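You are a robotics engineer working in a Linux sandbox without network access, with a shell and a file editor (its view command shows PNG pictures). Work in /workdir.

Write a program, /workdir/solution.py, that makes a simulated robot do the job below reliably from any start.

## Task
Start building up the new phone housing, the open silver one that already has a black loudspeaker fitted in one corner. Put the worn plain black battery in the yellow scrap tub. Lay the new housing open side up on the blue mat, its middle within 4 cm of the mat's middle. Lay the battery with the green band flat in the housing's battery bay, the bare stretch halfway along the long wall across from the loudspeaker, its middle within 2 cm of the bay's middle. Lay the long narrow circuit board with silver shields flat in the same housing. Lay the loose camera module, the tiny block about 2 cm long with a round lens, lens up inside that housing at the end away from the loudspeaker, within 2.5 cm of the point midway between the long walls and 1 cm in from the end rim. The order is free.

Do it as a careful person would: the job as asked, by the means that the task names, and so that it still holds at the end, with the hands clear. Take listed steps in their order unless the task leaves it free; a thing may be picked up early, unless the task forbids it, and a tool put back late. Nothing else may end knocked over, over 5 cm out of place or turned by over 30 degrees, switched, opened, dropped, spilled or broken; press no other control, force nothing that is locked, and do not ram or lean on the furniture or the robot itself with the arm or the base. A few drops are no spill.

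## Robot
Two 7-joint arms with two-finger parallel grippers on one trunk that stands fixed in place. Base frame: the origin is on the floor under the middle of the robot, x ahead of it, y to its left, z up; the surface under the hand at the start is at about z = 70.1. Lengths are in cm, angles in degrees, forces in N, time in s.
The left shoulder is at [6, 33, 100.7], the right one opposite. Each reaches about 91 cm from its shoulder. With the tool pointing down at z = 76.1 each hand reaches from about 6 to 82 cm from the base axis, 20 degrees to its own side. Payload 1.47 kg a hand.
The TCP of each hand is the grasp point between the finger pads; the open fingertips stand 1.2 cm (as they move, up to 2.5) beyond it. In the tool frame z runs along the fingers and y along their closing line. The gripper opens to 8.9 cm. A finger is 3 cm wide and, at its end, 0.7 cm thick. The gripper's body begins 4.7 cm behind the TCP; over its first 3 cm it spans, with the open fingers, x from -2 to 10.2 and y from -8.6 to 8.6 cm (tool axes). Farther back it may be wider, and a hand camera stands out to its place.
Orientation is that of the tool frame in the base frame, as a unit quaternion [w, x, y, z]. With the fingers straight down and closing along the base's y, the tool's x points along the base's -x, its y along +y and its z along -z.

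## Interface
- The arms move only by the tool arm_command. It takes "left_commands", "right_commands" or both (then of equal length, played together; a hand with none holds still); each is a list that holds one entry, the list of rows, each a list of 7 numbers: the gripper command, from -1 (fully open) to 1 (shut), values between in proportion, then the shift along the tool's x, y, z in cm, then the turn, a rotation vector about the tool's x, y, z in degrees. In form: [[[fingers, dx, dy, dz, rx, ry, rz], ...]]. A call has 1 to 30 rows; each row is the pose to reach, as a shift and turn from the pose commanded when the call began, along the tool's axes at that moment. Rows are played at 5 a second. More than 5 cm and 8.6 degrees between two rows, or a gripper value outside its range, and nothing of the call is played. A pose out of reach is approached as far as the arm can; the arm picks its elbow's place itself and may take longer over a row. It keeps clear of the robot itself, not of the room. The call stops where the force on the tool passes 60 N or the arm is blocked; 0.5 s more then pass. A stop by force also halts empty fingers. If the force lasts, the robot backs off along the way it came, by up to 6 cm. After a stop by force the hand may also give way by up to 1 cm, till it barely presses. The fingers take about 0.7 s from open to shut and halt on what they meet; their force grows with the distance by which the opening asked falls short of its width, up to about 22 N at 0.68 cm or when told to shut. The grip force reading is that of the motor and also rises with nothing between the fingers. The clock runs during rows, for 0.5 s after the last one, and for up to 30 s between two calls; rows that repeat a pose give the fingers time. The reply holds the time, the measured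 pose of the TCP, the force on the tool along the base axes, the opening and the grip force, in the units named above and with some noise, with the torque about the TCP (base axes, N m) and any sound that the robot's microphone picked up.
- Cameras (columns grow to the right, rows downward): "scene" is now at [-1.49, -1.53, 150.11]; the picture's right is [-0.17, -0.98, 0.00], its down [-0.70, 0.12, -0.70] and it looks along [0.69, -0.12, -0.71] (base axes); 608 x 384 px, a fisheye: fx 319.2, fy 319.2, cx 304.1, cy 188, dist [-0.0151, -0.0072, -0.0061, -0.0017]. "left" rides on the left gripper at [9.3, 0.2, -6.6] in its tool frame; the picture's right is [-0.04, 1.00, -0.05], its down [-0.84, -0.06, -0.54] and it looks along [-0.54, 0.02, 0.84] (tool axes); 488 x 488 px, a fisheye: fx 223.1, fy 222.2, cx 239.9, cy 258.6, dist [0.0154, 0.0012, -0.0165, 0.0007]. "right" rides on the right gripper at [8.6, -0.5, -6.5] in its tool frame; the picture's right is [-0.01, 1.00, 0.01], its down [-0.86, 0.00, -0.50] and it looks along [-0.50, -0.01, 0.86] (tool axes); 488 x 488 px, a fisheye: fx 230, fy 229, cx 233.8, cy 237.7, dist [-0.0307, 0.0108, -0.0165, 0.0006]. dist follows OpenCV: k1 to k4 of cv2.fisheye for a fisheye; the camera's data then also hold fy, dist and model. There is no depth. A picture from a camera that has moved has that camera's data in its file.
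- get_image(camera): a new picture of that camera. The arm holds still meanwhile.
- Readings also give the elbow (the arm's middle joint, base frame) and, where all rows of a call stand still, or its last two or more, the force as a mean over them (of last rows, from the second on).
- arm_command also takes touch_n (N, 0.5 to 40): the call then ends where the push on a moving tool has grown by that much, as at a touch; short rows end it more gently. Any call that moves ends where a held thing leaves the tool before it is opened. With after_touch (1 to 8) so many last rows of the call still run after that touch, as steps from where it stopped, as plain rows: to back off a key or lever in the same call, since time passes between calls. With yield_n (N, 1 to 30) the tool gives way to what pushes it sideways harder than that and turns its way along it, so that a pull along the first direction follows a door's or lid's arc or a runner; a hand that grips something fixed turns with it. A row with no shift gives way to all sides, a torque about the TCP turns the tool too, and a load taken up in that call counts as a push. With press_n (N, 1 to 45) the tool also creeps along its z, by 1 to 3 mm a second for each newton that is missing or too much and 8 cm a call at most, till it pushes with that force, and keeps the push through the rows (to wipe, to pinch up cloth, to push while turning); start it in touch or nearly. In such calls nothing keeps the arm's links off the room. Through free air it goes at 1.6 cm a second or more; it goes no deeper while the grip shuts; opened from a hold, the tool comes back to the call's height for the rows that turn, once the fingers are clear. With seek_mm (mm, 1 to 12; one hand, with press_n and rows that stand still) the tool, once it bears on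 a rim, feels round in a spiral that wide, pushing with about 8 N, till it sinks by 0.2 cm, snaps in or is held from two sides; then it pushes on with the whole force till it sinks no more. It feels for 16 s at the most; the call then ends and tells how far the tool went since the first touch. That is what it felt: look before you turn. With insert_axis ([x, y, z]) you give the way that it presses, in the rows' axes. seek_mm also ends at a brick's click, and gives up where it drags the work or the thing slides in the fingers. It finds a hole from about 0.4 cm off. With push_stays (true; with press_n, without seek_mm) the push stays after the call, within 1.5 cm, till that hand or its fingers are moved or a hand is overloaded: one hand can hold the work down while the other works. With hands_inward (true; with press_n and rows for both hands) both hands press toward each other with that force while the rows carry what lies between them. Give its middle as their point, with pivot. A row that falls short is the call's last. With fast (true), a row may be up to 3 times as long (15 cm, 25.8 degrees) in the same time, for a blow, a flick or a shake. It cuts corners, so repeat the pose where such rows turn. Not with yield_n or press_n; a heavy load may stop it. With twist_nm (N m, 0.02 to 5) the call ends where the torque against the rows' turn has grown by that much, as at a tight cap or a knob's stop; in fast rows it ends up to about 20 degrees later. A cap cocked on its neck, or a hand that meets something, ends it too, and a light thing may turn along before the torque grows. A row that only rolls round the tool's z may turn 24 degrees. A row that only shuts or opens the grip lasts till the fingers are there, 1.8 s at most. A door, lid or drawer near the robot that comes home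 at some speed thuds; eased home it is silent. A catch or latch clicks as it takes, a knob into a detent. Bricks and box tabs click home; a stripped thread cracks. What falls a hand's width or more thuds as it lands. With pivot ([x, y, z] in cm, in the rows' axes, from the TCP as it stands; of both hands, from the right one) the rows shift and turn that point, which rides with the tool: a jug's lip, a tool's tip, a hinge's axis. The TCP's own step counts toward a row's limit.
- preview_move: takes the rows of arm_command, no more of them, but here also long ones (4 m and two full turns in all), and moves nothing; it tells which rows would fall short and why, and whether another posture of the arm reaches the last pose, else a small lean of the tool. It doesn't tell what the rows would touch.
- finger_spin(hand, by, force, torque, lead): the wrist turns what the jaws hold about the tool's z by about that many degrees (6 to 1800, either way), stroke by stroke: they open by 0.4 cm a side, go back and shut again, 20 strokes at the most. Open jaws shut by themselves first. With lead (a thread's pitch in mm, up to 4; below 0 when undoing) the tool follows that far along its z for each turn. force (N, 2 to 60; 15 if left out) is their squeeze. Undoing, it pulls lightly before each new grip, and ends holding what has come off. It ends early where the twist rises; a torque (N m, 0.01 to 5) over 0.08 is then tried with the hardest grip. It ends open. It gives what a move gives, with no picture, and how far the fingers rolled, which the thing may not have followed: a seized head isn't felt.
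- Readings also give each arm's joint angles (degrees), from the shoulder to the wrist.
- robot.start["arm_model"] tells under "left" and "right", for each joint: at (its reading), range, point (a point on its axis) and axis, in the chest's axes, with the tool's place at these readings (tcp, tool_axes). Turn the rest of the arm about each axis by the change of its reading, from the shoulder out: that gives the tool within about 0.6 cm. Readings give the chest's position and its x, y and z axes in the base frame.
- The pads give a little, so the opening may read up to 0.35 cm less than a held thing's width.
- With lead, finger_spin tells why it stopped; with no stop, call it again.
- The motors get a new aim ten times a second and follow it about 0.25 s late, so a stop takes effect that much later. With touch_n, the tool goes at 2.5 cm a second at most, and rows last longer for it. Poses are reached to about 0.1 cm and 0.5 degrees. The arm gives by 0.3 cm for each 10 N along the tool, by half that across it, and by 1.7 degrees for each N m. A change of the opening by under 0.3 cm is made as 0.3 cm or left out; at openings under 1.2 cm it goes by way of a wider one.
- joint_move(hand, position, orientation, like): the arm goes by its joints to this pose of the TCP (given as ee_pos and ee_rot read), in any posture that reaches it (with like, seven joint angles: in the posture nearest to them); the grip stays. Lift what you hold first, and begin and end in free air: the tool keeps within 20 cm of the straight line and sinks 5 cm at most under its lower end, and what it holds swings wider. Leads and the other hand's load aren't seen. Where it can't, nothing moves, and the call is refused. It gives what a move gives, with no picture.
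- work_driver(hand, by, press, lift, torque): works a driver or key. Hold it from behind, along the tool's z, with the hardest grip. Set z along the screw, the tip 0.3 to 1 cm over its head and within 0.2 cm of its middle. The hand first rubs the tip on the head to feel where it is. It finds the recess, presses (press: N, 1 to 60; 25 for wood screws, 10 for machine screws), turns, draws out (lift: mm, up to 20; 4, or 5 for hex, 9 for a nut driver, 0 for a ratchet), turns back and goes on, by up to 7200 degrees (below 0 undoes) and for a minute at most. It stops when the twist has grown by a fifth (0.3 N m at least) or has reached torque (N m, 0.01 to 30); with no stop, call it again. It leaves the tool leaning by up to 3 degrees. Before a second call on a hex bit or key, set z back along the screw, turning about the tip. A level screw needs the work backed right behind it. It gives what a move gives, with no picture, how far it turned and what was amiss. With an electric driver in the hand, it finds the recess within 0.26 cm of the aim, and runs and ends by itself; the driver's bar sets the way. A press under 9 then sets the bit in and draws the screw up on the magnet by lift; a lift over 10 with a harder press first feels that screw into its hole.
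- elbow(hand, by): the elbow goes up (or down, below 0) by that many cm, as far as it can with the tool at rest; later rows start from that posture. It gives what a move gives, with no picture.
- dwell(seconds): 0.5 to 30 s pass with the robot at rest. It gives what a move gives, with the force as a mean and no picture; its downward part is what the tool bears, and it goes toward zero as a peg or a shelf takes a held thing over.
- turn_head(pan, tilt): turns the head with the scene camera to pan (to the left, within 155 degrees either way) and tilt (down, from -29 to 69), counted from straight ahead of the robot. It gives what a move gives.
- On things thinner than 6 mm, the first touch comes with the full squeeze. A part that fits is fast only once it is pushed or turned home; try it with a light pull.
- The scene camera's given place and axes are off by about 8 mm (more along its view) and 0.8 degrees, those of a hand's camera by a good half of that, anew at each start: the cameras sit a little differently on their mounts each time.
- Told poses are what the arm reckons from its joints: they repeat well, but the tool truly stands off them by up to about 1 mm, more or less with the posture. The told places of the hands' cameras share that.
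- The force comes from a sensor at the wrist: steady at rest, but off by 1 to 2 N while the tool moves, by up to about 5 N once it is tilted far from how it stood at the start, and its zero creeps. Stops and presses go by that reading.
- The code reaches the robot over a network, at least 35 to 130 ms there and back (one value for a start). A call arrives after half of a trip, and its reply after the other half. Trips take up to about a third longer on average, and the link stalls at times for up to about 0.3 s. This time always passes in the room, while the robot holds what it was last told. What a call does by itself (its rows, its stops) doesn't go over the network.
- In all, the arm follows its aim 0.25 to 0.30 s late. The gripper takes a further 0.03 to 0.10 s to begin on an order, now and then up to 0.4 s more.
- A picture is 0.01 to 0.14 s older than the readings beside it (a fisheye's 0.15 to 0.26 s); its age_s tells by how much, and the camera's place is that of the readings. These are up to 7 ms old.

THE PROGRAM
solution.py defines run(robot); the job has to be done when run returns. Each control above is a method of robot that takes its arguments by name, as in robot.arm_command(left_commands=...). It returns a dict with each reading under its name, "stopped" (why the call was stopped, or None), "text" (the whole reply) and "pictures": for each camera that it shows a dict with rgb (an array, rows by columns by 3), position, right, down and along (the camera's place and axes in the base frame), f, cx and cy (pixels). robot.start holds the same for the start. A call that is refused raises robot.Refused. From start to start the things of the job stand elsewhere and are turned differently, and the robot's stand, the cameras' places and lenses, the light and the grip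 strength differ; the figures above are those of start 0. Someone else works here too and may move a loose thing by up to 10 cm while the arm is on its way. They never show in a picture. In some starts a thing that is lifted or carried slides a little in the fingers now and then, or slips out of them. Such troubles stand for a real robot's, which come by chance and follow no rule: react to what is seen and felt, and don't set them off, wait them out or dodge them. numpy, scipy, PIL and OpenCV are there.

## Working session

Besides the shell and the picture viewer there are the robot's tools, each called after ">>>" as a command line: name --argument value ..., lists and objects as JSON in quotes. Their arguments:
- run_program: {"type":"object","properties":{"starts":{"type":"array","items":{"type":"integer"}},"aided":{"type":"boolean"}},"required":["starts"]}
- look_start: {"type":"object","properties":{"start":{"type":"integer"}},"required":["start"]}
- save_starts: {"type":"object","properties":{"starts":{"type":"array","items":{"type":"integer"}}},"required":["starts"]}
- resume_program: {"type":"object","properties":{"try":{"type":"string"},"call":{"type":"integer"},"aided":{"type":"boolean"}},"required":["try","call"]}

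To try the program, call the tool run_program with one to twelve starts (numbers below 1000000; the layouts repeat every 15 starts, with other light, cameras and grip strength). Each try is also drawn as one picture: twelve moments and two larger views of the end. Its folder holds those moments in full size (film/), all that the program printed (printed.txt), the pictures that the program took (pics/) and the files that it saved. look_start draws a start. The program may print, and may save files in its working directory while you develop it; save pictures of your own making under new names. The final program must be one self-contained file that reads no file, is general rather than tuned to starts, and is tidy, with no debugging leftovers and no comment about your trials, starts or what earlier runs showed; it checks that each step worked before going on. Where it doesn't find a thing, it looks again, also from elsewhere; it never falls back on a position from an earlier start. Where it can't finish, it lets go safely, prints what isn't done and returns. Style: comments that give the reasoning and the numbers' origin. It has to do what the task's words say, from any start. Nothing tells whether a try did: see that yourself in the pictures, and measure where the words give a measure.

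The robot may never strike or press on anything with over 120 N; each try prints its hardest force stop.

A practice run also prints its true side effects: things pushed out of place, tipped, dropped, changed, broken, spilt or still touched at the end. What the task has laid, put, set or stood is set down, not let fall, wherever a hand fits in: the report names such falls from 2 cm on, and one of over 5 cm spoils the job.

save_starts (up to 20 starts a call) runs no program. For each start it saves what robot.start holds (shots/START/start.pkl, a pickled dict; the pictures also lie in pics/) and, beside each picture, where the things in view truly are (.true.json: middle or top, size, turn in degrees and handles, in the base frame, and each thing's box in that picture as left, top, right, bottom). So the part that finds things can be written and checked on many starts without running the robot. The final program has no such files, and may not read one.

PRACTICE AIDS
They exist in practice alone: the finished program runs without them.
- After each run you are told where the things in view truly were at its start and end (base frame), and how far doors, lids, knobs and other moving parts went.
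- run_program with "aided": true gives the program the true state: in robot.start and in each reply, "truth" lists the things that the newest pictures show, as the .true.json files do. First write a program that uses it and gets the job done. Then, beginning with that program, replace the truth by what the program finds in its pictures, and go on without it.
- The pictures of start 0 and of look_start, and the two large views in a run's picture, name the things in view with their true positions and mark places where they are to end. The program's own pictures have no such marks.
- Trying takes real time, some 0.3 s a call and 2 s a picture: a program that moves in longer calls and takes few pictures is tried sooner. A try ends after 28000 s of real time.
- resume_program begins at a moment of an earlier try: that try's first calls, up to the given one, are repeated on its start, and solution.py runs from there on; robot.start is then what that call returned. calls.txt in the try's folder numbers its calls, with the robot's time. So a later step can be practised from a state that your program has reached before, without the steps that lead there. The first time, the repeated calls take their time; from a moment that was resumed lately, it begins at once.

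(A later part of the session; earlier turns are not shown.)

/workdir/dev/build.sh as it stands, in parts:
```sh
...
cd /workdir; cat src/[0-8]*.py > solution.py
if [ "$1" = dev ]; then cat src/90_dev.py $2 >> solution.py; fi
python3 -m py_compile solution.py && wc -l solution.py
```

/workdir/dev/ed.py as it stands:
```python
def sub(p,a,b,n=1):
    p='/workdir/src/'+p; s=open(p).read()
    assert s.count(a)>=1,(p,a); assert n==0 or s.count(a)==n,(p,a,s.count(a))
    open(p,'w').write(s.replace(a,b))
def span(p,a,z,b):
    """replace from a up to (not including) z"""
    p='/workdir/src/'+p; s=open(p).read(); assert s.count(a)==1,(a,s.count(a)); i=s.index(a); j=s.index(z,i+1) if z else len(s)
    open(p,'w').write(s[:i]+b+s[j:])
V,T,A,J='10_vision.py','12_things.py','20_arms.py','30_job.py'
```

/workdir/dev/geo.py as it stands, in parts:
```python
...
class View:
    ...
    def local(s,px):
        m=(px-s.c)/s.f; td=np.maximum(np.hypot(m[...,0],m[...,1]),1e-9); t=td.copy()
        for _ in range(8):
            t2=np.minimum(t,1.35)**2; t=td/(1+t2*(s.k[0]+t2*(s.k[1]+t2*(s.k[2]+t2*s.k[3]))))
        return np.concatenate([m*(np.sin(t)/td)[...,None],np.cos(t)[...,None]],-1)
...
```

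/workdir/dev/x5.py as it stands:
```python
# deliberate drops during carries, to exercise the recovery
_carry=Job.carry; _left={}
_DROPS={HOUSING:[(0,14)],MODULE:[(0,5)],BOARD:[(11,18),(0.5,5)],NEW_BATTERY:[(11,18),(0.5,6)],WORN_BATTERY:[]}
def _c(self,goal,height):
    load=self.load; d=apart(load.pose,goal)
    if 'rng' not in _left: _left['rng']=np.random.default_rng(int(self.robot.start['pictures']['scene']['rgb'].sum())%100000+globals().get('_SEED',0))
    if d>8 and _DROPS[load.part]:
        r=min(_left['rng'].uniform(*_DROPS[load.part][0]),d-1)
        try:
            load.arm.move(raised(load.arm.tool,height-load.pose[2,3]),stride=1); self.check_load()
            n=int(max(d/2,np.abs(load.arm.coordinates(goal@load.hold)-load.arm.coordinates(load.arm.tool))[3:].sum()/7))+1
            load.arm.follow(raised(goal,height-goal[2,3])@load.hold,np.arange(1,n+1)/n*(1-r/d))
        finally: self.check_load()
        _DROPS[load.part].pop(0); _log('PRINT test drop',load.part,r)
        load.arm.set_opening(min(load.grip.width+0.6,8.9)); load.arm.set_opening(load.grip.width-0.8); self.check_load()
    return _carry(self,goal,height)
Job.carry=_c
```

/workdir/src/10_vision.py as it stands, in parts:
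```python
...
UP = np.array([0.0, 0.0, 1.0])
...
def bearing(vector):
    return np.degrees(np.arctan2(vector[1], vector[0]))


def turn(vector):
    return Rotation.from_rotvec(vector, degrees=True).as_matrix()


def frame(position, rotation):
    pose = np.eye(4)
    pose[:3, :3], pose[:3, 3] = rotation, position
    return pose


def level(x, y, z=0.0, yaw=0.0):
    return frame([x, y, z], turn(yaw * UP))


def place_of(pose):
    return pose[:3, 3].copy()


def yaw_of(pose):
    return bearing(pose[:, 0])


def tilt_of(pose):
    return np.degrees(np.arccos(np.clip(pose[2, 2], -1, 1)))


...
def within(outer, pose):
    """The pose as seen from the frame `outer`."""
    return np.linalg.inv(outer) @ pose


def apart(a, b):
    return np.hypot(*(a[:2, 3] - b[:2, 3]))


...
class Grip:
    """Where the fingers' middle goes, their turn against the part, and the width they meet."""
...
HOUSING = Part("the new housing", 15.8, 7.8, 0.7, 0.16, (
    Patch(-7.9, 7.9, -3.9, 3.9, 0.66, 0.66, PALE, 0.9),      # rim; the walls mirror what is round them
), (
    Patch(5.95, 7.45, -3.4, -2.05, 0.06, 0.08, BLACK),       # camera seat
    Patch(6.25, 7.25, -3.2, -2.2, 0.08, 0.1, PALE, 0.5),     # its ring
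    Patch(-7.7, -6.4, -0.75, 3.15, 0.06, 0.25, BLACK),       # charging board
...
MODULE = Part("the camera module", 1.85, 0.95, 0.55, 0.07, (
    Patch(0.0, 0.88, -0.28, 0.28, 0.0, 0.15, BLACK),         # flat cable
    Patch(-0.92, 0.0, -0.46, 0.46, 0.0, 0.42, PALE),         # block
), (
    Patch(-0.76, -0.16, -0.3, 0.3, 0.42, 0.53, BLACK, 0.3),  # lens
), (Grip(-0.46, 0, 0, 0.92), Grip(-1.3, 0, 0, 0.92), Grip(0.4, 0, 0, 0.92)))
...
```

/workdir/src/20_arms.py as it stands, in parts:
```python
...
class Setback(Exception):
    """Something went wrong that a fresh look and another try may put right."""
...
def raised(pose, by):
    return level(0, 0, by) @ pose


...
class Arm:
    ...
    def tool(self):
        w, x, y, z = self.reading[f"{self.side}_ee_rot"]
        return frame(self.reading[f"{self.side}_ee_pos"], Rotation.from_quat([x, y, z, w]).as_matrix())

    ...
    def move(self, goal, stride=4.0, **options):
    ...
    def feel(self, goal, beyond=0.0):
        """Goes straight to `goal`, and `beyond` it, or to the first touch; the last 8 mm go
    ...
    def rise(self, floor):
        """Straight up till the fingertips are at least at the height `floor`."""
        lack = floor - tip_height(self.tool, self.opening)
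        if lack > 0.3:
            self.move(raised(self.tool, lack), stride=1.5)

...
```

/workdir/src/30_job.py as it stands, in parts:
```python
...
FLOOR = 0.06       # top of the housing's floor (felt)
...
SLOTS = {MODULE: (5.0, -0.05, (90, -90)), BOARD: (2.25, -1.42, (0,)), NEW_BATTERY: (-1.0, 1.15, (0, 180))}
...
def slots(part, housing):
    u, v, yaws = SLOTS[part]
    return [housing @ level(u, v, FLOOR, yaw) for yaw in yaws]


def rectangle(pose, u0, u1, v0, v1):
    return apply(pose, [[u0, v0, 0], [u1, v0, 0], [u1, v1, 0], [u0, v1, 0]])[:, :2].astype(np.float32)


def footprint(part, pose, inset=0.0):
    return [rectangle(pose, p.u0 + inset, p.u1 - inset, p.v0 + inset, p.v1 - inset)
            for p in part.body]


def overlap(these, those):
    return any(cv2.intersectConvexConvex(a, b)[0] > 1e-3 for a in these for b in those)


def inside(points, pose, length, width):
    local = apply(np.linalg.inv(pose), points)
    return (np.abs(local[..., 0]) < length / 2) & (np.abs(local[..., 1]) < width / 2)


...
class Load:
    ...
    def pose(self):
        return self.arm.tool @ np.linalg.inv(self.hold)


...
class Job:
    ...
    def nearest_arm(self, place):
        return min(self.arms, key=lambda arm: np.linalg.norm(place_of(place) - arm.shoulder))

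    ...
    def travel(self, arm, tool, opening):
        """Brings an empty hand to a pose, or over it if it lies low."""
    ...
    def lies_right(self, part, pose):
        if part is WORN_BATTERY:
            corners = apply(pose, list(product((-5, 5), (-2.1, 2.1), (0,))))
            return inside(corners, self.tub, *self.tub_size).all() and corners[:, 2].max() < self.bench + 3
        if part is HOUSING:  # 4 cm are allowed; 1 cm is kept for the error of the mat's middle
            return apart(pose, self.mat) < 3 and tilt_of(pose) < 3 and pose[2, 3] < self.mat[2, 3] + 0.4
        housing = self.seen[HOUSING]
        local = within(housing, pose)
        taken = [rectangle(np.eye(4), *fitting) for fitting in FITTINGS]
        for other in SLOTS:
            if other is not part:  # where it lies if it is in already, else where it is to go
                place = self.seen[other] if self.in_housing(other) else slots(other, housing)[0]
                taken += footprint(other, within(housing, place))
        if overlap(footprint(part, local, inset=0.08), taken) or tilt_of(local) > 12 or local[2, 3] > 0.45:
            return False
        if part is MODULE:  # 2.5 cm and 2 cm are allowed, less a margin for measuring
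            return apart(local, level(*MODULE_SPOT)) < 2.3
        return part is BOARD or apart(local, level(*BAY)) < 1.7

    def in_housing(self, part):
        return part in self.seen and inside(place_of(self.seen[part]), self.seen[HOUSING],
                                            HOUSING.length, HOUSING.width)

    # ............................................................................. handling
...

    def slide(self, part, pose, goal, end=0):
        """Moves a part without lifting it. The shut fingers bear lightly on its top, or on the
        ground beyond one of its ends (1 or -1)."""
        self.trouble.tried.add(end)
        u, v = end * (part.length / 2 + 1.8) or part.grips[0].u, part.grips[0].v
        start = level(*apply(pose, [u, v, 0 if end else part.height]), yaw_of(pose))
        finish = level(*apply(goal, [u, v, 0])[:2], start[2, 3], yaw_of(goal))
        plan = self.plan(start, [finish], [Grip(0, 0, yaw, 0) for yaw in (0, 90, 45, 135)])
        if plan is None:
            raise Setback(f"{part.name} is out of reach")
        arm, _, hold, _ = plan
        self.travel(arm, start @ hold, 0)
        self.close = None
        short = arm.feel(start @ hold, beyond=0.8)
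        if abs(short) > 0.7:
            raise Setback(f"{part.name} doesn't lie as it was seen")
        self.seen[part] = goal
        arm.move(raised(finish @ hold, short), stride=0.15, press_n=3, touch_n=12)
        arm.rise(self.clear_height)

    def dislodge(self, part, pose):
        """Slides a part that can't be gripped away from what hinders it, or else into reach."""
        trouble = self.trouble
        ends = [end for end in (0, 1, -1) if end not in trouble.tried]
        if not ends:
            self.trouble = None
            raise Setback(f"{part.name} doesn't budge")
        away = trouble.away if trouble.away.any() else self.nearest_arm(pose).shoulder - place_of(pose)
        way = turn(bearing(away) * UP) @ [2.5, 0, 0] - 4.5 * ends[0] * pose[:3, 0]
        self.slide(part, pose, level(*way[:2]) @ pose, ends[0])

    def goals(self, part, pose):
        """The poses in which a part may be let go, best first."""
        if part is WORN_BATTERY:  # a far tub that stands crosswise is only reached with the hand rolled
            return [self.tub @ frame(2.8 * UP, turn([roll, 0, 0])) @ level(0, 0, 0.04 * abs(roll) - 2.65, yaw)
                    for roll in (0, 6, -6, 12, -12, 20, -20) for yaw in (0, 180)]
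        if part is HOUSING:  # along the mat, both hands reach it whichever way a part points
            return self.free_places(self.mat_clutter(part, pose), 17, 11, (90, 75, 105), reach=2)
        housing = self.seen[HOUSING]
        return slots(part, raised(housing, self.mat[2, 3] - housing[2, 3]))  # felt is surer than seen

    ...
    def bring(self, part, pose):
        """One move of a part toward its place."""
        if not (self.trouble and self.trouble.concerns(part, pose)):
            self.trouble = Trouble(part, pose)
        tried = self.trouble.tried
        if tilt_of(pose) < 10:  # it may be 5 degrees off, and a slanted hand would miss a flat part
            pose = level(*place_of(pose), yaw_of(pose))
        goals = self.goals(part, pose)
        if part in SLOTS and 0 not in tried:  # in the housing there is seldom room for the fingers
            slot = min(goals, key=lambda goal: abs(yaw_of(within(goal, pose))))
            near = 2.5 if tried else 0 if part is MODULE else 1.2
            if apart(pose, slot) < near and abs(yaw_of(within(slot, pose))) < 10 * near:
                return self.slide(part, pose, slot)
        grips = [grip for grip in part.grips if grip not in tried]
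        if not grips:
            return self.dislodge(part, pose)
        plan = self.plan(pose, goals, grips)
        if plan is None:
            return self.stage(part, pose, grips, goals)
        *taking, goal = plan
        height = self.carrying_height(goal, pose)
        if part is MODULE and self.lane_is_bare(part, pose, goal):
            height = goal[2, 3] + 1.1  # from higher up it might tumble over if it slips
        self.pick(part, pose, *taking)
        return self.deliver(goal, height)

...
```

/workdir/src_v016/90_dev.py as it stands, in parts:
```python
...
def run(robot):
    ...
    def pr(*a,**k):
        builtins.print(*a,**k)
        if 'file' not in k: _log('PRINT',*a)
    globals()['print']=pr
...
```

```bash
cd /workdir/dev && python3 - <<'E'
from ed import *
span(J,'''    def slide(self''','''    def goals(''','''    def slide(self, part, pose, goal, end=0):
        """Moves a part without lifting it. The shut fingers bear lightly on its top, or on the
        ground beyond one of its ends (1 or -1)."""
        self.trouble.tried.add(end)
        u, v = end * (part.length / 2 + 2.2) or part.grips[0].u, part.grips[0].v
        spot = level(u, v, 0 if end else FLOOR if part is HOUSING else part.height)
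        # Set a little ahead, the fingers clear the wall or whatever else the part lies against.
        ahead = level(*step_toward(place_of(goal) - place_of(pose), 0.4))
        start, finish = ahead @ pose @ spot, ahead @ goal @ spot
        plan = self.plan(start, [finish], [Grip(0, 0, yaw, 0) for yaw in (0, 90, 45, 135)])
        if plan is None:
            raise Setback(f"{part.name} is out of reach")
        arm, _, hold, _ = plan
        self.travel(arm, start @ hold, 0)
        self.close = None
        if abs(arm.feel(start @ hold, beyond=0.8)) > 0.7:
            raise Setback(f"{part.name} doesn't lie as it was seen")
        self.seen[part] = goal
        finish = finish @ hold
        arm.move(raised(finish, arm.tool[2, 3] - finish[2, 3]), stride=0.15, press_n=3, touch_n=12)
        arm.rise(self.clear_height)

    def dislodge(self, part, pose):
        """Slides a part that can't be gripped away from what hinders it, or else into reach."""
        trouble = self.trouble
        loose = part is not HOUSING and not self.in_housing(part)  # else a push would shove the mat
        ends = [end for end in ((0, 1, -1) if loose else (0,)) if end not in trouble.tried]
        if not ends:
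            self.trouble = None
            raise Setback(f"{part.name} doesn't budge")
        if part is HOUSING:  # it clings to the mat: the fingers slide 2.5 cm, then tow it by its wall
            way = step_toward(place_of(self.mat) - place_of(pose), 5.5)
        else:
            away = trouble.away if trouble.away.any() else self.nearest_arm(pose).shoulder - place_of(pose)
            way = step_toward(away, 2.5) - step_toward(pose[:3, 0], 4.5 * ends[0])
        self.slide(part, pose, level(*way) @ pose, ends[0])

''')
sub(V,'''def frame(position''','''def step_toward(vector, length):
    return turn(bearing(vector) * UP) @ [length, 0, 0]


def frame(position''')
sub(J,'''        return part in self.seen and inside(place_of(self.seen[part]), self.seen[HOUSING],
                                            HOUSING.length, HOUSING.width)
''','''        return part in SLOTS and part in self.seen and inside(place_of(self.seen[part]), self.seen[HOUSING],
                                                              HOUSING.length, HOUSING.width)
''')
span(J,'''        if part in SLOTS and 0 not in tried:''','''        if not grips:''','''        grips = [grip for grip in part.grips if grip not in tried]
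        if self.in_housing(part) and 0 not in tried:  # where there is seldom room for the fingers
            slot = min(goals, key=lambda goal: abs(yaw_of(within(goal, pose))))
            near = np.inf if not grips else 2.5 if tried else 1.2
            if apart(pose, slot) < near and abs(yaw_of(within(slot, pose))) < 10 * near:
                return self.slide(part, pose, slot)
''')
span(J,'''        if overlap(footprint(part, local, inset=0.08)''','''        if part is MODULE:  # 2.5''','''        # A part that is right on its slot isn't to blame if another one crowds it.
        on_slot = any(np.abs(rectangle(pose, *ENDS) - rectangle(slot, *ENDS)).max() < 0.25 for slot in slots(part, housing))
        if tilt_of(local) > 12 or local[2, 3] > 0.45 or not on_slot and overlap(footprint(part, local, 0.08), taken):
            return False
''')
sub(J,'''        on_slot = any(np.abs(rectangle(pose, *ENDS) - rectangle(slot, *ENDS)).max() < 0.25 for slot in slots(part, housing))
        if tilt_of(local) > 12 or local[2, 3] > 0.45 or not on_slot and overlap(footprint(part, local, 0.08), taken):
''','''        on_slot = any(np.allclose(footprint(part, pose), footprint(part, slot), 0, 0.2) for slot in slots(part, housing))
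        crowding = not on_slot and overlap(footprint(part, local, inset=0.08), taken)
        if crowding or tilt_of(local) > 12 or local[2, 3] > 0.45:
''')
sub('90_dev.py',"        builtins.print(*a,**k)\n","        if 'file' in k or not str(a[0]).startswith('Trying'): builtins.print(*a,**k)\n")
E
sed -e 's/^_DROPS=.*/_DROPS={HOUSING:[(3,13)],MODULE:[],BOARD:[(0.5,7)],NEW_BATTERY:[(0.5,8)],WORN_BATTERY:[]}/' x5.py > x6.py; ./build.sh dev dev/x6.py
```

```text
1534 solution.py
```

>>> run_program --starts '[109,114,100,101,104,112,105,106]' --aided true

```text
start 109: the program ran to its end; ended at 703 s after 456 calls; force stops 0; side effects: none; picture: runs/017_start109/film.png
truly, at the start (base frame, cm): worn phone battery middle [50.9, -8.4, 71.2], turned 65.0 degrees; scrap tub top [68.8, -34.9, 71.1], turned 79.0 degrees; new phone housing middle [45.9, 21.5, 74.2], turned -87.0 degrees; blue silicone mat middle [49.6, 4.0, 71.0], turned -98.0 degrees; new phone battery middle [73.9, -11.7, 70.9], turned -103.0 degrees; new housing battery bay top [45.2, 22.7, 74.0], turned -87.0 degrees; logic board middle [72.1, 0.3, 70.9], turned -138.0 degrees; new housing bracket seat top [52.6, 22.2, 74.0], turned -87.0 degrees; cracked loudspeaker middle [40.7, 18.9, 74.1], turned -87.0 degrees; new charging board middle [38.8, 22.1, 74.1], turned -87.0 degrees; brass screwdriver with a blue ring middle [45.3, -14.0, 71.7], turned -84.0 degrees; tool case lid middle [47.0, 20.8, 73.7], turned to -0.0 degrees (shut 0.0, open 178.0); blue ringed driver swivel cap middle [39.1, -14.7, 71.7], turned to 0.0 degrees (shut 0.0, open 360.0); tweezer leg middle [37.2, -16.0, 71.6], turned to -0.0 degrees (shut 0.0, open 3.0); curved tweezers middle [38.1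, -16.1, 71.3], turned -31.0 degrees; faceted driver swivel cap middle [41.6, 18.7, 71.8], turned to 0.0 degrees (shut 0.0, open 360.0)
truly, at the end (base frame, cm): worn phone battery middle [68.8, -35.1, 71.3], turned 81.0 degrees; scrap tub top [68.8, -35.0, 71.1], turned 79.0 degrees; new phone housing middle [48.1, 4.4, 71.4], turned -16.0 degrees; blue silicone mat middle [49.6, 4.0, 71.0], turned -98.0 degrees; new phone battery middle [46.9, 3.7, 71.3], turned -17.0 degrees; new housing battery bay top [46.7, 4.2, 71.1], turned -16.0 degrees; logic board middle [50.2, 6.1, 71.4], turned -15.0 degrees; camera module middle [49.6, 9.2, 71.4], turned -106.0 degrees; new housing bracket seat top [49.5, 11.1, 71.1], turned -16.0 degrees; ribbed driver swivel cap middle [43.4, 21.4, 71.9], turned to -0.0 degrees (shut 0.0, open 360.0); tool case lid middle [47.0, 20.7, 73.7], turned to -0.0 degrees (shut 0.0, open 178.0); teal driver swivel cap middle [42.9, 20.1, 71.8], turned to -0.0 degrees (shut 0.0, open 360.0); faceted driver swivel cap middle [41.7, 18.7, 71.8], turned to -0.0 degrees (shut 0.0, open 360.0); pale green cable tie middle [46.6, 31.6, 68.0], turned 131.0 degrees; ribbed silver screwdriver middle [49.5, 22.8, 71.9], turned -77.0 degrees; tweezer leg middle [37.2, -16.0, 71.6], turned to -0.0 degrees (shut 0.0, open 3.0)
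truly, parts that move: tool case lid turns from 0 (shut) to 178 (open) degrees: -0 at the start, -0 to -0 on the way, -0 at the end; blue ringed driver swivel cap turns from 0 (shut) to 360 (open) degrees: 0 at the start, 0 to 0 on the way, 0 at the end; tweezer leg turns from 0 (shut) to 3 (open) degrees: -0 at the start, -0 to -0 on the way, -0 at the end; faceted driver swivel cap turns from 0 (shut) to 360 (open) degrees: 0 at the start, 0 to 0 on the way, -0 at the end; black ringed driver swivel cap turns from 0 (shut) to 360 (open) degrees: -0 at the start, -0 to -0 on the way, -0 at the end; extractor rotor turns from 0 (shut) to 360 (open) degrees: -0 at the start, -0 to -0 on the way, -0 at the end; clear drawer slides from -42 (shut) to 130 (open) mm: 0 at the start, 0 to 0 on the way, 0 at the end; teal driver swivel cap turns from 0 (shut) to 360 (open) degrees: -0 at the start, -0 to -0 on the way, -0 at the end
Done: all five parts were seen in their places.

start 114: the program ran to its end; ended at 670 s after 460 calls; force stops 0; side effects: none; picture: runs/017_start114/film.png
truly, at the start (base frame, cm): worn phone battery middle [49.9, 6.7, 71.4], turned -116.0 degrees; scrap tub top [66.3, -18.1, 71.4], turned 158.0 degrees; new phone housing middle [40.2, 34.8, 74.4], turned -77.0 degrees; blue silicone mat middle [46.5, 18.9, 71.2], turned -87.0 degrees; new phone battery middle [69.9, 2.6, 71.2], turned -87.0 degrees; new housing battery bay top [39.3, 36.0, 74.2], turned -77.0 degrees; logic board middle [71.6, 9.4, 71.1], turned 103.0 degrees; camera module middle [58.2, 28.6, 71.5], turned -51.0 degrees; new housing bracket seat top [46.7, 36.7, 74.2], turned -77.0 degrees; brass screwdriver with a blue ring middle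 [45.7, 0.4, 72.0], turned -73.0 degrees; blue ringed driver swivel cap middle [39.7, -1.4, 72.0], turned to 0.0 degrees (shut 0.0, open 360.0); tweezer leg middle [38.1, -3.0, 71.8], turned to -0.0 degrees (shut 0.0, open 3.0); curved tweezers middle [39.0, -3.0, 71.5], turned -20.0 degrees; cable bracket middle [59.0, 6.7, 71.4], turned -74.0 degrees; tool case lid middle [41.4, 34.4, 73.9], turned to -0.0 degrees (shut 0.0, open 178.0); new loudspeaker middle [57.5, 34.7, 71.5], turned 4.0 degrees
truly, at the end (base frame, cm): worn phone battery middle [66.4, -18.0, 71.6], turned -21.0 degrees; scrap tub top [66.3, -18.1, 71.4], turned 158.0 degrees; new phone housing middle [46.3, 18.8, 71.6], turned -12.0 degrees; blue silicone mat middle [46.5, 18.9, 71.2], turned -87.0 degrees; new phone battery middle [45.2, 17.7, 71.7], turned -13.0 degrees; new housing battery bay top [44.9, 18.5, 71.4], turned -12.0 degrees; logic board middle [48.2, 20.8, 71.6], turned -12.0 degrees; camera module middle [47.5, 23.7, 71.6], turned -102.0 degrees; new housing bracket seat top [47.3, 25.6, 71.4], turned -12.0 degrees; tool case lid middle [41.4, 34.3, 73.9], turned to -0.0 degrees (shut 0.0, open 178.0); ribbed driver swivel cap middle [37.7, 34.4, 72.1], turned to 0.0 degrees (shut 0.0, open 360.0); teal driver swivel cap middle [37.5, 33.0, 72.1], turned to -0.0 degrees (shut 0.0, open 360.0); faceted driver swivel cap middle [36.5, 31.4, 72.0], turned to -0.0 degrees (shut 0.0, open 360.0); clear tool case middle [41.4, 34.4, 72.3], turned -79.0 degrees; ribbed silver screwdriver middle [43.5, 36.7, 72.1], turned -68.0 degrees; teal screwdriver middle [43.3, 35.3, 72.1], turned -69.0 degrees
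truly, parts that move: blue ringed driver swivel cap turns from 0 (shut) to 360 (open) degrees: 0 at the start, 0 to 0 on the way, 0 at the end; tweezer leg turns from 0 (shut) to 3 (open) degrees: -0 at the start, -0 to -0 on the way, -0 at the end; tool case lid turns from 0 (shut) to 178 (open) degrees: -0 at the start, -0 to -0 on the way, -0 at the end; black ringed driver swivel cap turns from 0 (shut) to 360 (open) degrees: -0 at the start, -0 to -0 on the way, -0 at the end; faceted driver swivel cap turns from 0 (shut) to 360 (open) degrees: 0 at the start, 0 to 0 on the way, -0 at the end; clear drawer slides from -42 (shut) to 130 (open) mm: 0 at the start, 0 to 0 on the way, 0 at the end; spray bottle trigger turns from 0 (shut) to 20 (open) degrees: -0 at the start, -0 to -0 on the way, -0 at the end; teal driver swivel cap turns from 0 (shut) to 360 (open) degrees: -0 at the start, -0 to -0 on the way, -0 at the end
Done: all five parts were seen in their places.

start 100: the program ran to its end; ended at 709 s after 443 calls; force stops 0; side effects: none; picture: runs/017_start100/film.png
truly, at the start (base frame, cm): worn phone battery middle [55.2, -8.8, 71.3], turned -93.0 degrees; scrap tub top [73.7, -31.9, 71.3], turned 69.0 degrees; new phone housing middle [49.8, 21.8, 74.3], turned -89.0 degrees; blue silicone mat middle [53.3, 3.6, 71.1], turned -97.0 degrees; new phone battery middle [76.8, -6.9, 71.1], turned -82.0 degrees; new housing battery bay top [49.1, 23.1, 74.1], turned -89.0 degrees; logic board middle [76.2, 0.5, 71.0], turned -133.0 degrees; camera module middle [66.1, 10.4, 71.4], turned 99.0 degrees; new housing bracket seat top [56.5, 22.3, 74.1], turned -89.0 degrees; tool case lid middle [50.9, 21.0, 73.8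], turned to -0.0 degrees (shut 0.0, open 178.0); faceted silver screwdriver middle [51.6, 19.8, 72.0], turned -85.0 degrees; clear tool case middle [50.9, 21.1, 72.2], turned -91.0 degrees; small red and white brush middle [54.3, 17.2, 71.7], turned 90.0 degrees; new loudspeaker middle [66.7, 17.3, 71.3], turned -6.0 degrees; cracked loudspeaker middle [44.5, 19.4, 74.2], turned -89.0 degrees; new charging board middle [42.7, 22.7, 74.3], turned -89.0 degrees
truly, at the end (base frame, cm): worn phone battery middle [73.5, -31.8, 71.5], turned -110.0 degrees; scrap tub top [73.7, -31.9, 71.3], turned 69.0 degrees; new phone housing middle [53.3, 3.7, 71.5], turned -22.0 degrees; blue silicone mat middle [53.3, 3.6, 71.1], turned -97.0 degrees; new phone battery middle [51.5, 3.1, 71.4], turned -21.0 degrees; new housing battery bay top [51.8, 3.6, 71.2], turned -22.0 degrees; logic board middle [55.3, 5.2, 71.5], turned -20.0 degrees; camera module middle [55.2, 8.3, 71.5], turned 68.0 degrees; new housing bracket seat top [55.4, 10.2, 71.2], turned -22.0 degrees; ribbed driver swivel cap middle [47.3, 21.8, 72.0], turned to 0.0 degrees (shut 0.0, open 360.0); teal driver swivel cap middle [46.8, 20.5, 72.0], turned to -0.0 degrees (shut 0.0, open 360.0); tool case lid middle [50.9, 20.9, 73.8], turned to -0.0 degrees (shut 0.0, open 178.0); faceted driver swivel cap middle [45.5, 19.1, 71.9], turned to -0.0 degrees (shut 0.0, open 360.0); tweezer leg middle [41.2, -16.6, 71.7], turned to -0.0 degrees (shut 0.0, open 3.0); curved tweezers middle [42.1, -16.7, 71.4], turned -30.0 degrees; pale green cable tie middle [49.8, 31.1, 68.1], turned 132.0 degrees
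truly, parts that move: tool case lid turns from 0 (shut) to 178 (open) degrees: -0 at the start, -0 to -0 on the way, -0 at the end; blue ringed driver swivel cap turns from 0 (shut) to 360 (open) degrees: 0 at the start, 0 to 0 on the way, 0 at the end; tweezer leg turns from 0 (shut) to 3 (open) degrees: -0 at the start, -0 to -0 on the way, -0 at the end; black ringed driver swivel cap turns from 0 (shut) to 360 (open) degrees: -0 at the start, -0.1 to -0 on the way, -0.1 at the end; clear drawer slides from -42 (shut) to 130 (open) mm: 0 at the start, 0 to 0 on the way, 0 at the end; faceted driver swivel cap turns from 0 (shut) to 360 (open) degrees: -0 at the start, -0 to -0 on the way, -0 at the end; teal driver swivel cap turns from 0 (shut) to 360 (open) degrees: -0 at the start, -0 to -0 on the way, -0 at the end; ribbed driver swivel cap turns from 0 (shut) to 360 (open) degrees: 0 at the start, 0 to 0 on the way, 0 at the end
Done: all five parts were seen in their places.

start 101: the program ran to its end; ended at 828 s after 542 calls; force stops 0; side effects: none; picture: runs/017_start101/film.png
truly, at the start (base frame, cm): worn phone battery middle [52.0, -0.1, 71.0], turned -80.0 degrees; scrap tub top [64.0, -25.3, 71.0], turned 12.0 degrees; new phone housing middle [40.7, 26.8, 74.0], turned -77.0 degrees; blue silicone mat middle [48.1, 11.5, 70.8], turned -86.0 degrees; new phone battery middle [74.9, 4.1, 70.8], turned -61.0 degrees; new housing battery bay top [39.8, 27.9, 73.8], turned -77.0 degrees; logic board middle [73.6, -4.2, 70.7], turned 139.0 degrees; new housing bracket seat top [47.2, 28.7, 73.8], turned -77.0 degrees; tool case lid middle [41.9, 26.3, 73.5], turned to -0.0 degrees (shut 0.0, open 178.0); new charging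 board middle [33.7, 26.2, 74.0], turned -77.0 degrees; cracked loudspeaker middle [36.0, 23.3, 73.9], turned -77.0 degrees; brass screwdriver with a blue ring middle [47.5, -7.0, 71.5], turned -72.0 degrees; blue ringed driver swivel cap middle [41.6, -8.9, 71.5], turned to 0.0 degrees (shut 0.0, open 360.0); clear tool case middle [41.9, 26.4, 71.9], turned -78.0 degrees; faceted silver screwdriver middle [43.0, 25.3, 71.6], turned -72.0 degrees; tweezer leg middle [39.9, -10.6, 71.4], turned to -0.0 degrees (shut 0.0, open 3.0)
truly, at the end (base frame, cm): worn phone battery middle [64.7, -26.7, 71.2], turned -166.0 degrees; scrap tub top [64.6, -26.6, 71.0], turned 14.0 degrees; new phone housing middle [47.8, 11.4, 71.2], turned -11.0 degrees; blue silicone mat middle [48.1, 11.5, 70.8], turned -86.0 degrees; new phone battery middle [46.9, 10.6, 71.3], turned 170.0 degrees; new housing battery bay top [46.5, 11.1, 70.9], turned -11.0 degrees; logic board middle [50.0, 13.5, 71.2], turned -10.0 degrees; camera module middle [48.8, 16.2, 71.2], turned 79.0 degrees; new housing bracket seat top [48.7, 18.2, 70.9], turned -11.0 degrees; tool case lid middle [42.1, 26.2, 73.5], turned to -0.0 degrees (shut 0.0, open 178.0); ribbed driver swivel cap middle [38.4, 26.2, 71.7], turned to 0.0 degrees (shut 0.0, open 360.0); teal driver swivel cap middle [38.2, 24.9, 71.7], turned to -0.0 degrees (shut 0.0, open 360.0); ribbed silver screwdriver middle [44.1, 28.7, 71.7], turned -67.0 degrees; faceted driver swivel cap middle [37.2, 23.2, 71.6], turned to 0.0 degrees (shut 0.0, open 360.0); teal screwdriver middle [44.0, 27.2, 71.7], turned -68.0 degrees; clear tool case middle [42.1, 26.3, 71.9], turned -78.0 degrees
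truly, parts that move: tool case lid turns from 0 (shut) to 178 (open) degrees: -0 at the start, -0 to -0 on the way, -0 at the end; blue ringed driver swivel cap turns from 0 (shut) to 360 (open) degrees: 0 at the start, 0 to 0 on the way, 0 at the end; tweezer leg turns from 0 (shut) to 3 (open) degrees: -0 at the start, -0 to -0 on the way, -0 at the end; clear drawer slides from -42 (shut) to 130 (open) mm: 0 at the start, 0 to 0 on the way, 0 at the end; black ringed driver swivel cap turns from 0 (shut) to 360 (open) degrees: -0 at the start, -0 to -0 on the way, -0 at the end; faceted driver swivel cap turns from 0 (shut) to 360 (open) degrees: 0 at the start, 0 to 0 on the way, 0 at the end; teal driver swivel cap turns from 0 (shut) to 360 (open) degrees: -0 at the start, -0 to -0 on the way, -0 at the end; ribbed driver swivel cap turns from 0 (shut) to 360 (open) degrees: 0 at the start, 0 to 0 on the way, 0 at the end
Done: all five parts were seen in their places.

start 104: the program ran to its end; ended at 1090 s after 674 calls; force stops 0; side effects: none; picture: runs/017_start104/film.png
truly, at the start (base frame, cm): worn phone battery middle [50.7, -5.8, 70.7], turned 96.0 degrees; scrap tub top [63.4, -30.4, 70.7], turned -179.0 degrees; new phone housing middle [42.3, 22.6, 73.7], turned -84.0 degrees; blue silicone mat middle [47.8, 6.5, 70.5], turned -93.0 degrees; new phone battery middle [70.9, -12.8, 70.4], turned -78.0 degrees; new housing battery bay top [41.6, 23.8, 73.5], turned -84.0 degrees; logic board middle [67.4, -2.4, 70.4], turned -176.0 degrees; new housing bracket seat top [49.1, 23.7, 73.5], turned -84.0 degrees; tool case lid middle [43.5, 22.0, 73.2], turned to -0.0 degrees (shut 0.0, open 178.0); new charging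 board middle [35.3, 22.8, 73.6], turned -84.0 degrees; cracked loudspeaker middle [37.3, 19.7, 73.6], turned -84.0 degrees; brass screwdriver with a blue ring middle [44.9, -11.8, 71.2], turned -79.0 degrees; clear tool case middle [43.5, 22.0, 71.6], turned -85.0 degrees; blue ringed driver swivel cap middle [38.9, -13.0, 71.2], turned to 0.0 degrees (shut 0.0, open 360.0); faceted silver screwdriver middle [44.4, 20.8, 71.3], turned -79.0 degrees; tweezer leg middle [37.0, -14.4, 71.1], turned to -0.0 degrees (shut 0.0, open 3.0)
truly, at the end (base frame, cm): worn phone battery middle [63.4, -30.5, 70.8], turned 180.0 degrees; scrap tub top [63.4, -30.4, 70.7], turned -179.0 degrees; new phone housing middle [47.5, 6.5, 70.9], turned -17.0 degrees; blue silicone mat middle [47.8, 6.5, 70.5], turned -93.0 degrees; new phone battery middle [46.2, 5.8, 70.8], turned -17.0 degrees; new housing battery bay top [46.1, 6.3, 70.6], turned -17.0 degrees; logic board middle [49.5, 8.1, 71.1], turned -18.0 degrees; new housing bracket seat top [49.2, 13.1, 70.6], turned -17.0 degrees; tool case lid middle [43.6, 21.8, 73.2], turned to -0.0 degrees (shut 0.0, open 178.0); ribbed driver swivel cap middle [39.9, 22.3, 71.4], turned to -0.0 degrees (shut 0.0, open 360.0); teal driver swivel cap middle [39.5, 21.0, 71.3], turned to -0.0 degrees (shut 0.0, open 360.0); ribbed silver screwdriver middle [45.9, 24.0, 71.4], turned -74.0 degrees; faceted driver swivel cap middle [38.3, 19.5, 71.3], turned to -0.0 degrees (shut 0.0, open 360.0); pale green cable tie middle [42.6, 33.7, 67.5], turned 135.0 degrees; teal screwdriver middle [45.5, 22.6, 71.3], turned -75.0 degrees; clear tool case middle [43.6, 21.9, 71.6], turned -85.0 degrees
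truly, parts that move: tool case lid turns from 0 (shut) to 178 (open) degrees: -0 at the start, -0 to -0 on the way, -0 at the end; blue ringed driver swivel cap turns from 0 (shut) to 360 (open) degrees: 0 at the start, 0 to 0 on the way, 0 at the end; tweezer leg turns from 0 (shut) to 3 (open) degrees: -0 at the start, -0 to -0 on the way, -0 at the end; clear drawer slides from -42 (shut) to 130 (open) mm: 0 at the start, 0 to 0 on the way, 0 at the end; black ringed driver swivel cap turns from 0 (shut) to 360 (open) degrees: -0 at the start, -0 to -0 on the way, -0 at the end; ribbed driver swivel cap turns from 0 (shut) to 360 (open) degrees: -0 at the start, -0 to -0 on the way, -0 at the end; teal driver swivel cap turns from 0 (shut) to 360 (open) degrees: -0 at the start, -0 to -0 on the way, -0 at the end; faceted driver swivel cap turns from 0 (shut) to 360 (open) degrees: -0 at the start, -0 to -0 on the way, -0 at the end
Not done: laying the camera module in the housing (the camera module isn't to be found)

start 112: the program ran to its end; ended at 1002 s after 573 calls; force stops 0; side effects: none; picture: runs/017_start112/film.png
truly, at the start (base frame, cm): worn phone battery middle [55.0, 0.7, 70.8], turned 83.0 degrees; new phone housing middle [46.3, 28.8, 73.8], turned -77.0 degrees; blue silicone mat middle [52.2, 12.8, 70.6], turned -89.0 degrees; new phone battery middle [78.9, 4.2, 70.5], turned -93.0 degrees; new housing battery bay top [45.4, 29.9, 73.5], turned -77.0 degrees; logic board middle [77.9, 15.3, 70.5], turned 128.0 degrees; camera module middle [64.0, 21.0, 70.9], turned -56.0 degrees; new housing bracket seat top [52.8, 30.6, 73.6], turned -77.0 degrees; brass screwdriver with a blue ring middle [50.6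, -5.6, 71.3], turned -75.0 degrees; blue ringed driver swivel cap middle [44.6, -7.2, 71.3], turned to 0.0 degrees (shut 0.0, open 360.0); tweezer leg middle [42.8, -8.7, 71.2], turned to -0.0 degrees (shut 0.0, open 3.0); new charging board middle [39.2, 28.2, 73.7], turned -77.0 degrees; curved tweezers middle [43.7, -8.8, 70.8], turned -23.0 degrees; cracked loudspeaker middle [41.6, 25.3, 73.7], turned -77.0 degrees; tool case lid middle [47.5, 28.3, 73.2], turned to -0.0 degrees (shut 0.0, open 178.0); faceted driver swivel cap middle [42.5, 25.4, 71.4], turned to 0.0 degrees (shut 0.0, open 360.0)
truly, at the end (base frame, cm): worn phone battery middle [78.3, -28.6, 70.9], turned 9.0 degrees; scrap tub top [78.1, -28.7, 70.7], turned 9.0 degrees; new phone housing middle [52.1, 12.8, 70.9], turned -14.0 degrees; blue silicone mat middle [52.2, 12.8, 70.6], turned -89.0 degrees; new phone battery middle [50.8, 12.2, 70.9], turned 165.0 degrees; new housing battery bay top [50.7, 12.6, 70.7], turned -14.0 degrees; logic board middle [60.6, 15.0, 70.8], turned -179.0 degrees; camera module middle [53.4, 17.7, 71.0], turned -104.0 degrees; new housing bracket seat top [53.4, 19.5, 70.7], turned -14.0 degrees; tool case lid middle [47.6, 28.2, 73.2], turned to -0.0 degrees (shut 0.0, open 178.0); ribbed driver swivel cap middle [43.9, 28.3, 71.4], turned to 0.0 degrees (shut 0.0, open 360.0); teal driver swivel cap middle [43.6, 27.0, 71.4], turned to -0.0 degrees (shut 0.0, open 360.0); faceted driver swivel cap middle [42.6, 25.4, 71.4], turned to -0.0 degrees (shut 0.0, open 360.0); ribbed silver screwdriver middle [49.7, 30.7, 71.5], turned -68.0 degrees; clear tool case middle [47.6, 28.3, 71.7], turned -79.0 degrees; teal screwdriver middle [49.4, 29.2, 71.4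], turned -69.0 degrees
truly, parts that move: blue ringed driver swivel cap turns from 0 (shut) to 360 (open) degrees: 0 at the start, 0 to 0 on the way, 0 at the end; tweezer leg turns from 0 (shut) to 3 (open) degrees: -0 at the start, -0 to -0 on the way, -0 at the end; tool case lid turns from 0 (shut) to 178 (open) degrees: -0 at the start, -0 to -0 on the way, -0 at the end; faceted driver swivel cap turns from 0 (shut) to 360 (open) degrees: 0 at the start, 0 to 0 on the way, -0 at the end; clear drawer slides from -42 (shut) to 130 (open) mm: 0 at the start, 0 to 0 on the way, 0 at the end; black ringed driver swivel cap turns from 0 (shut) to 360 (open) degrees: -0 at the start, -0 to -0 on the way, -0 at the end; extractor rotor turns from 0 (shut) to 360 (open) degrees: -0 at the start, -0 to -0 on the way, -0 at the end; teal driver swivel cap turns from 0 (shut) to 360 (open) degrees: -0 at the start, -0 to -0 on the way, -0 at the end
Not done: laying the circuit board in the housing (the circuit board isn't to be found)

start 105: the program ran to its end; ended at 695 s after 402 calls; force stops 0; side effects: none; picture: runs/017_start105/film.png
truly, at the start (base frame, cm): worn phone battery middle [57.0, 2.7, 70.5], turned 107.0 degrees; scrap tub top [87.9, -29.2, 70.5], turned -76.0 degrees; new phone housing middle [46.5, 32.6, 73.5], turned -79.0 degrees; blue silicone mat middle [53.7, 14.6, 70.3], turned -87.0 degrees; new phone battery middle [83.0, -17.5, 70.2], turned -79.0 degrees; new housing battery bay top [45.6, 33.7, 73.3], turned -79.0 degrees; logic board middle [79.4, 20.0, 70.2], turned 125.0 degrees; new housing bracket seat top [53.1, 34.2, 73.3], turned -79.0 degrees; new charging board middle [39.4, 32.3,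 73.5], turned -79.0 degrees; tweezer leg middle [45.1, -7.3, 70.9], turned to -0.0 degrees (shut 0.0, open 3.0); cracked loudspeaker middle [41.7, 29.3, 73.4], turned -79.0 degrees; curved tweezers middle [46.0, -7.3, 70.6], turned -20.0 degrees; brass screwdriver with a blue ring middle [52.7, -3.8, 71.0], turned -73.0 degrees; tool case lid middle [47.7, 32.0, 73.0], turned to -0.0 degrees (shut 0.0, open 178.0); faceted driver swivel cap middle [42.6, 29.4, 71.1], turned to 0.0 degrees (shut 0.0, open 360.0); faceted silver screwdriver middle [48.6, 31.0, 71.1], turned -75.0 degrees
truly, at the end (base frame, cm): worn phone battery middle [88.0, -29.4, 70.7], turned 103.0 degrees; scrap tub top [87.9, -29.3, 70.5], turned -76.0 degrees; new phone housing middle [53.5, 14.6, 70.7], turned -13.0 degrees; blue silicone mat middle [53.7, 14.6, 70.3], turned -87.0 degrees; new phone battery middle [52.4, 13.5, 70.8], turned -13.0 degrees; new housing battery bay top [52.1, 14.3, 70.4], turned -13.0 degrees; logic board middle [79.4, 20.0, 70.2], turned 125.0 degrees; camera module middle [54.7, 19.4, 70.7], turned 78.0 degrees; new housing bracket seat top [54.6, 21.3, 70.4], turned -13.0 degrees; tool case lid middle [47.7, 32.0, 73.0], turned to -0.0 degrees (shut 0.0, open 178.0); ribbed driver swivel cap middle [44.0, 32.2, 71.2], turned to -0.0 degrees (shut 0.0, open 360.0); teal driver swivel cap middle [43.7, 30.8, 71.1], turned to -0.0 degrees (shut 0.0, open 360.0); faceted driver swivel cap middle [42.7, 29.2, 71.1], turned to -0.0 degrees (shut 0.0, open 360.0); clear tool case middle [47.7, 32.0, 71.4], turned -81.0 degrees; ribbed silver screwdriver middle [49.9, 34.3, 71.2], turned -70.0 degrees; faceted silver screwdriver middle [48.7, 30.9, 71.1], turned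 -75.0 degrees
truly, parts that move: tweezer leg turns from 0 (shut) to 3 (open) degrees: -0 at the start, -0 to -0 on the way, -0 at the end; tool case lid turns from 0 (shut) to 178 (open) degrees: -0 at the start, -0 to -0 on the way, -0 at the end; faceted driver swivel cap turns from 0 (shut) to 360 (open) degrees: 0 at the start, 0 to 0 on the way, -0 at the end; black ringed driver swivel cap turns from 0 (shut) to 360 (open) degrees: -0 at the start, -0 to 0.4 on the way, 0.4 at the end; blue ringed driver swivel cap turns from 0 (shut) to 360 (open) degrees: 0 at the start, 0 to 0 on the way, 0 at the end; clear drawer slides from -42 (shut) to 130 (open) mm: 0 at the start, 0 to 0 on the way, 0 at the end; extractor rotor turns from 0 (shut) to 360 (open) degrees: -0 at the start, -0 to -0 on the way, -0 at the end; extractor power key slides from 0 (shut) to 2 (open) mm: -0 at the start, -0 to -0 on the way, -0 at the end
Not done: laying the circuit board in the housing (the circuit board isn't to be found)

start 106: the program ran to its end; ended at 865 s after 544 calls; force stops 0; side effects: new phone housing was let fall 2 cm into its place; picture: runs/017_start106/film.png
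truly, at the start (base frame, cm): worn phone battery middle [49.4, 0.2, 70.3], turned 81.0 degrees; scrap tub top [68.3, -29.3, 70.2], turned -40.0 degrees; new phone housing middle [39.5, 28.5, 73.3], turned -78.0 degrees; blue silicone mat middle [46.5, 12.0, 70.1], turned -91.0 degrees; new phone battery middle [70.4, -15.8, 70.0], turned -96.0 degrees; new housing battery bay top [38.6, 29.6, 73.0], turned -78.0 degrees; logic board middle [72.3, 8.5, 70.0], turned -174.0 degrees; new housing bracket seat top [46.0, 30.3, 73.1], turned -78.0 degrees; tool case lid middle [40.7, 28.0, 72.8], turned to -0.0 degrees (shut 0.0, open 178.0); cracked loudspeaker middle [34.8, 25.1, 73.2], turned -78.0 degrees; faceted silver screwdriver middle [41.7, 26.9, 70.9], turned -73.0 degrees; new charging board middle [32.4, 28.0, 73.2], turned -78.0 degrees; small red and white brush middle [44.9, 24.9, 70.7], turned 101.0 degrees; bamboo probe stick middle [44.6, 25.6, 70.6], turned 103.0 degrees; clear tool case middle [40.7, 28.1, 71.2], turned -79.0 degrees; brass screwdriver with a blue ring middle [44.3, -6.4, 70.8], turned -77.0 degrees
truly, at the end (base frame, cm): worn phone battery middle [68.1, -29.4, 70.4], turned 140.0 degrees; scrap tub top [68.3, -29.3, 70.2], turned -40.0 degrees; new phone housing middle [46.7, 12.2, 70.4], turned -19.0 degrees; blue silicone mat middle [46.5, 12.0, 70.1], turned -91.0 degrees; new phone battery middle [45.2, 11.6, 70.5], turned -15.0 degrees; new housing battery bay top [45.3, 12.1, 70.2], turned -19.0 degrees; logic board middle [48.4, 14.0, 70.4], turned -19.0 degrees; camera module middle [47.9, 17.0, 70.5], turned -109.0 degrees; new housing bracket seat top [48.6, 18.7, 70.2], turned -19.0 degrees; tool case lid middle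 [40.8, 27.9, 72.8], turned to -0.0 degrees (shut 0.0, open 178.0); ribbed driver swivel cap middle [37.1, 28.0, 70.9], turned to 0.0 degrees (shut 0.0, open 360.0); teal driver swivel cap middle [36.8, 26.7, 70.9], turned to -0.0 degrees (shut 0.0, open 360.0); ribbed silver screwdriver middle [42.9, 30.4, 71.0], turned -68.0 degrees; faceted driver swivel cap middle [35.8, 25.0, 70.9], turned to -0.0 degrees (shut 0.0, open 360.0); teal screwdriver middle [42.6, 28.9, 70.9], turned -69.0 degrees; clear tool case middle [40.8, 28.0, 71.2], turned -79.0 degrees
truly, parts that move: tool case lid turns from 0 (shut) to 178 (open) degrees: -0 at the start, -0 to -0 on the way, -0 at the end; faceted driver swivel cap turns from 0 (shut) to 360 (open) degrees: 0 at the start, 0 to 0 on the way, -0 at the end; blue ringed driver swivel cap turns from 0 (shut) to 360 (open) degrees: 0 at the start, 0 to 0 on the way, 0 at the end; tweezer leg turns from 0 (shut) to 3 (open) degrees: -0 at the start, -0 to -0 on the way, -0 at the end; black ringed driver swivel cap turns from 0 (shut) to 360 (open) degrees: -0 at the start, -0 to -0 on the way, -0 at the end; spray bottle trigger turns from 0 (shut) to 20 (open) degrees: -0 at the start, -0 to -0 on the way, -0 at the end; clear drawer slides from -42 (shut) to 130 (open) mm: 0 at the start, 0 to 0 on the way, 0 at the end; extractor rotor turns from 0 (shut) to 360 (open) degrees: -0 at the start, -0 to -0 on the way, -0 at the end
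Done: all five parts were seen in their places.
```

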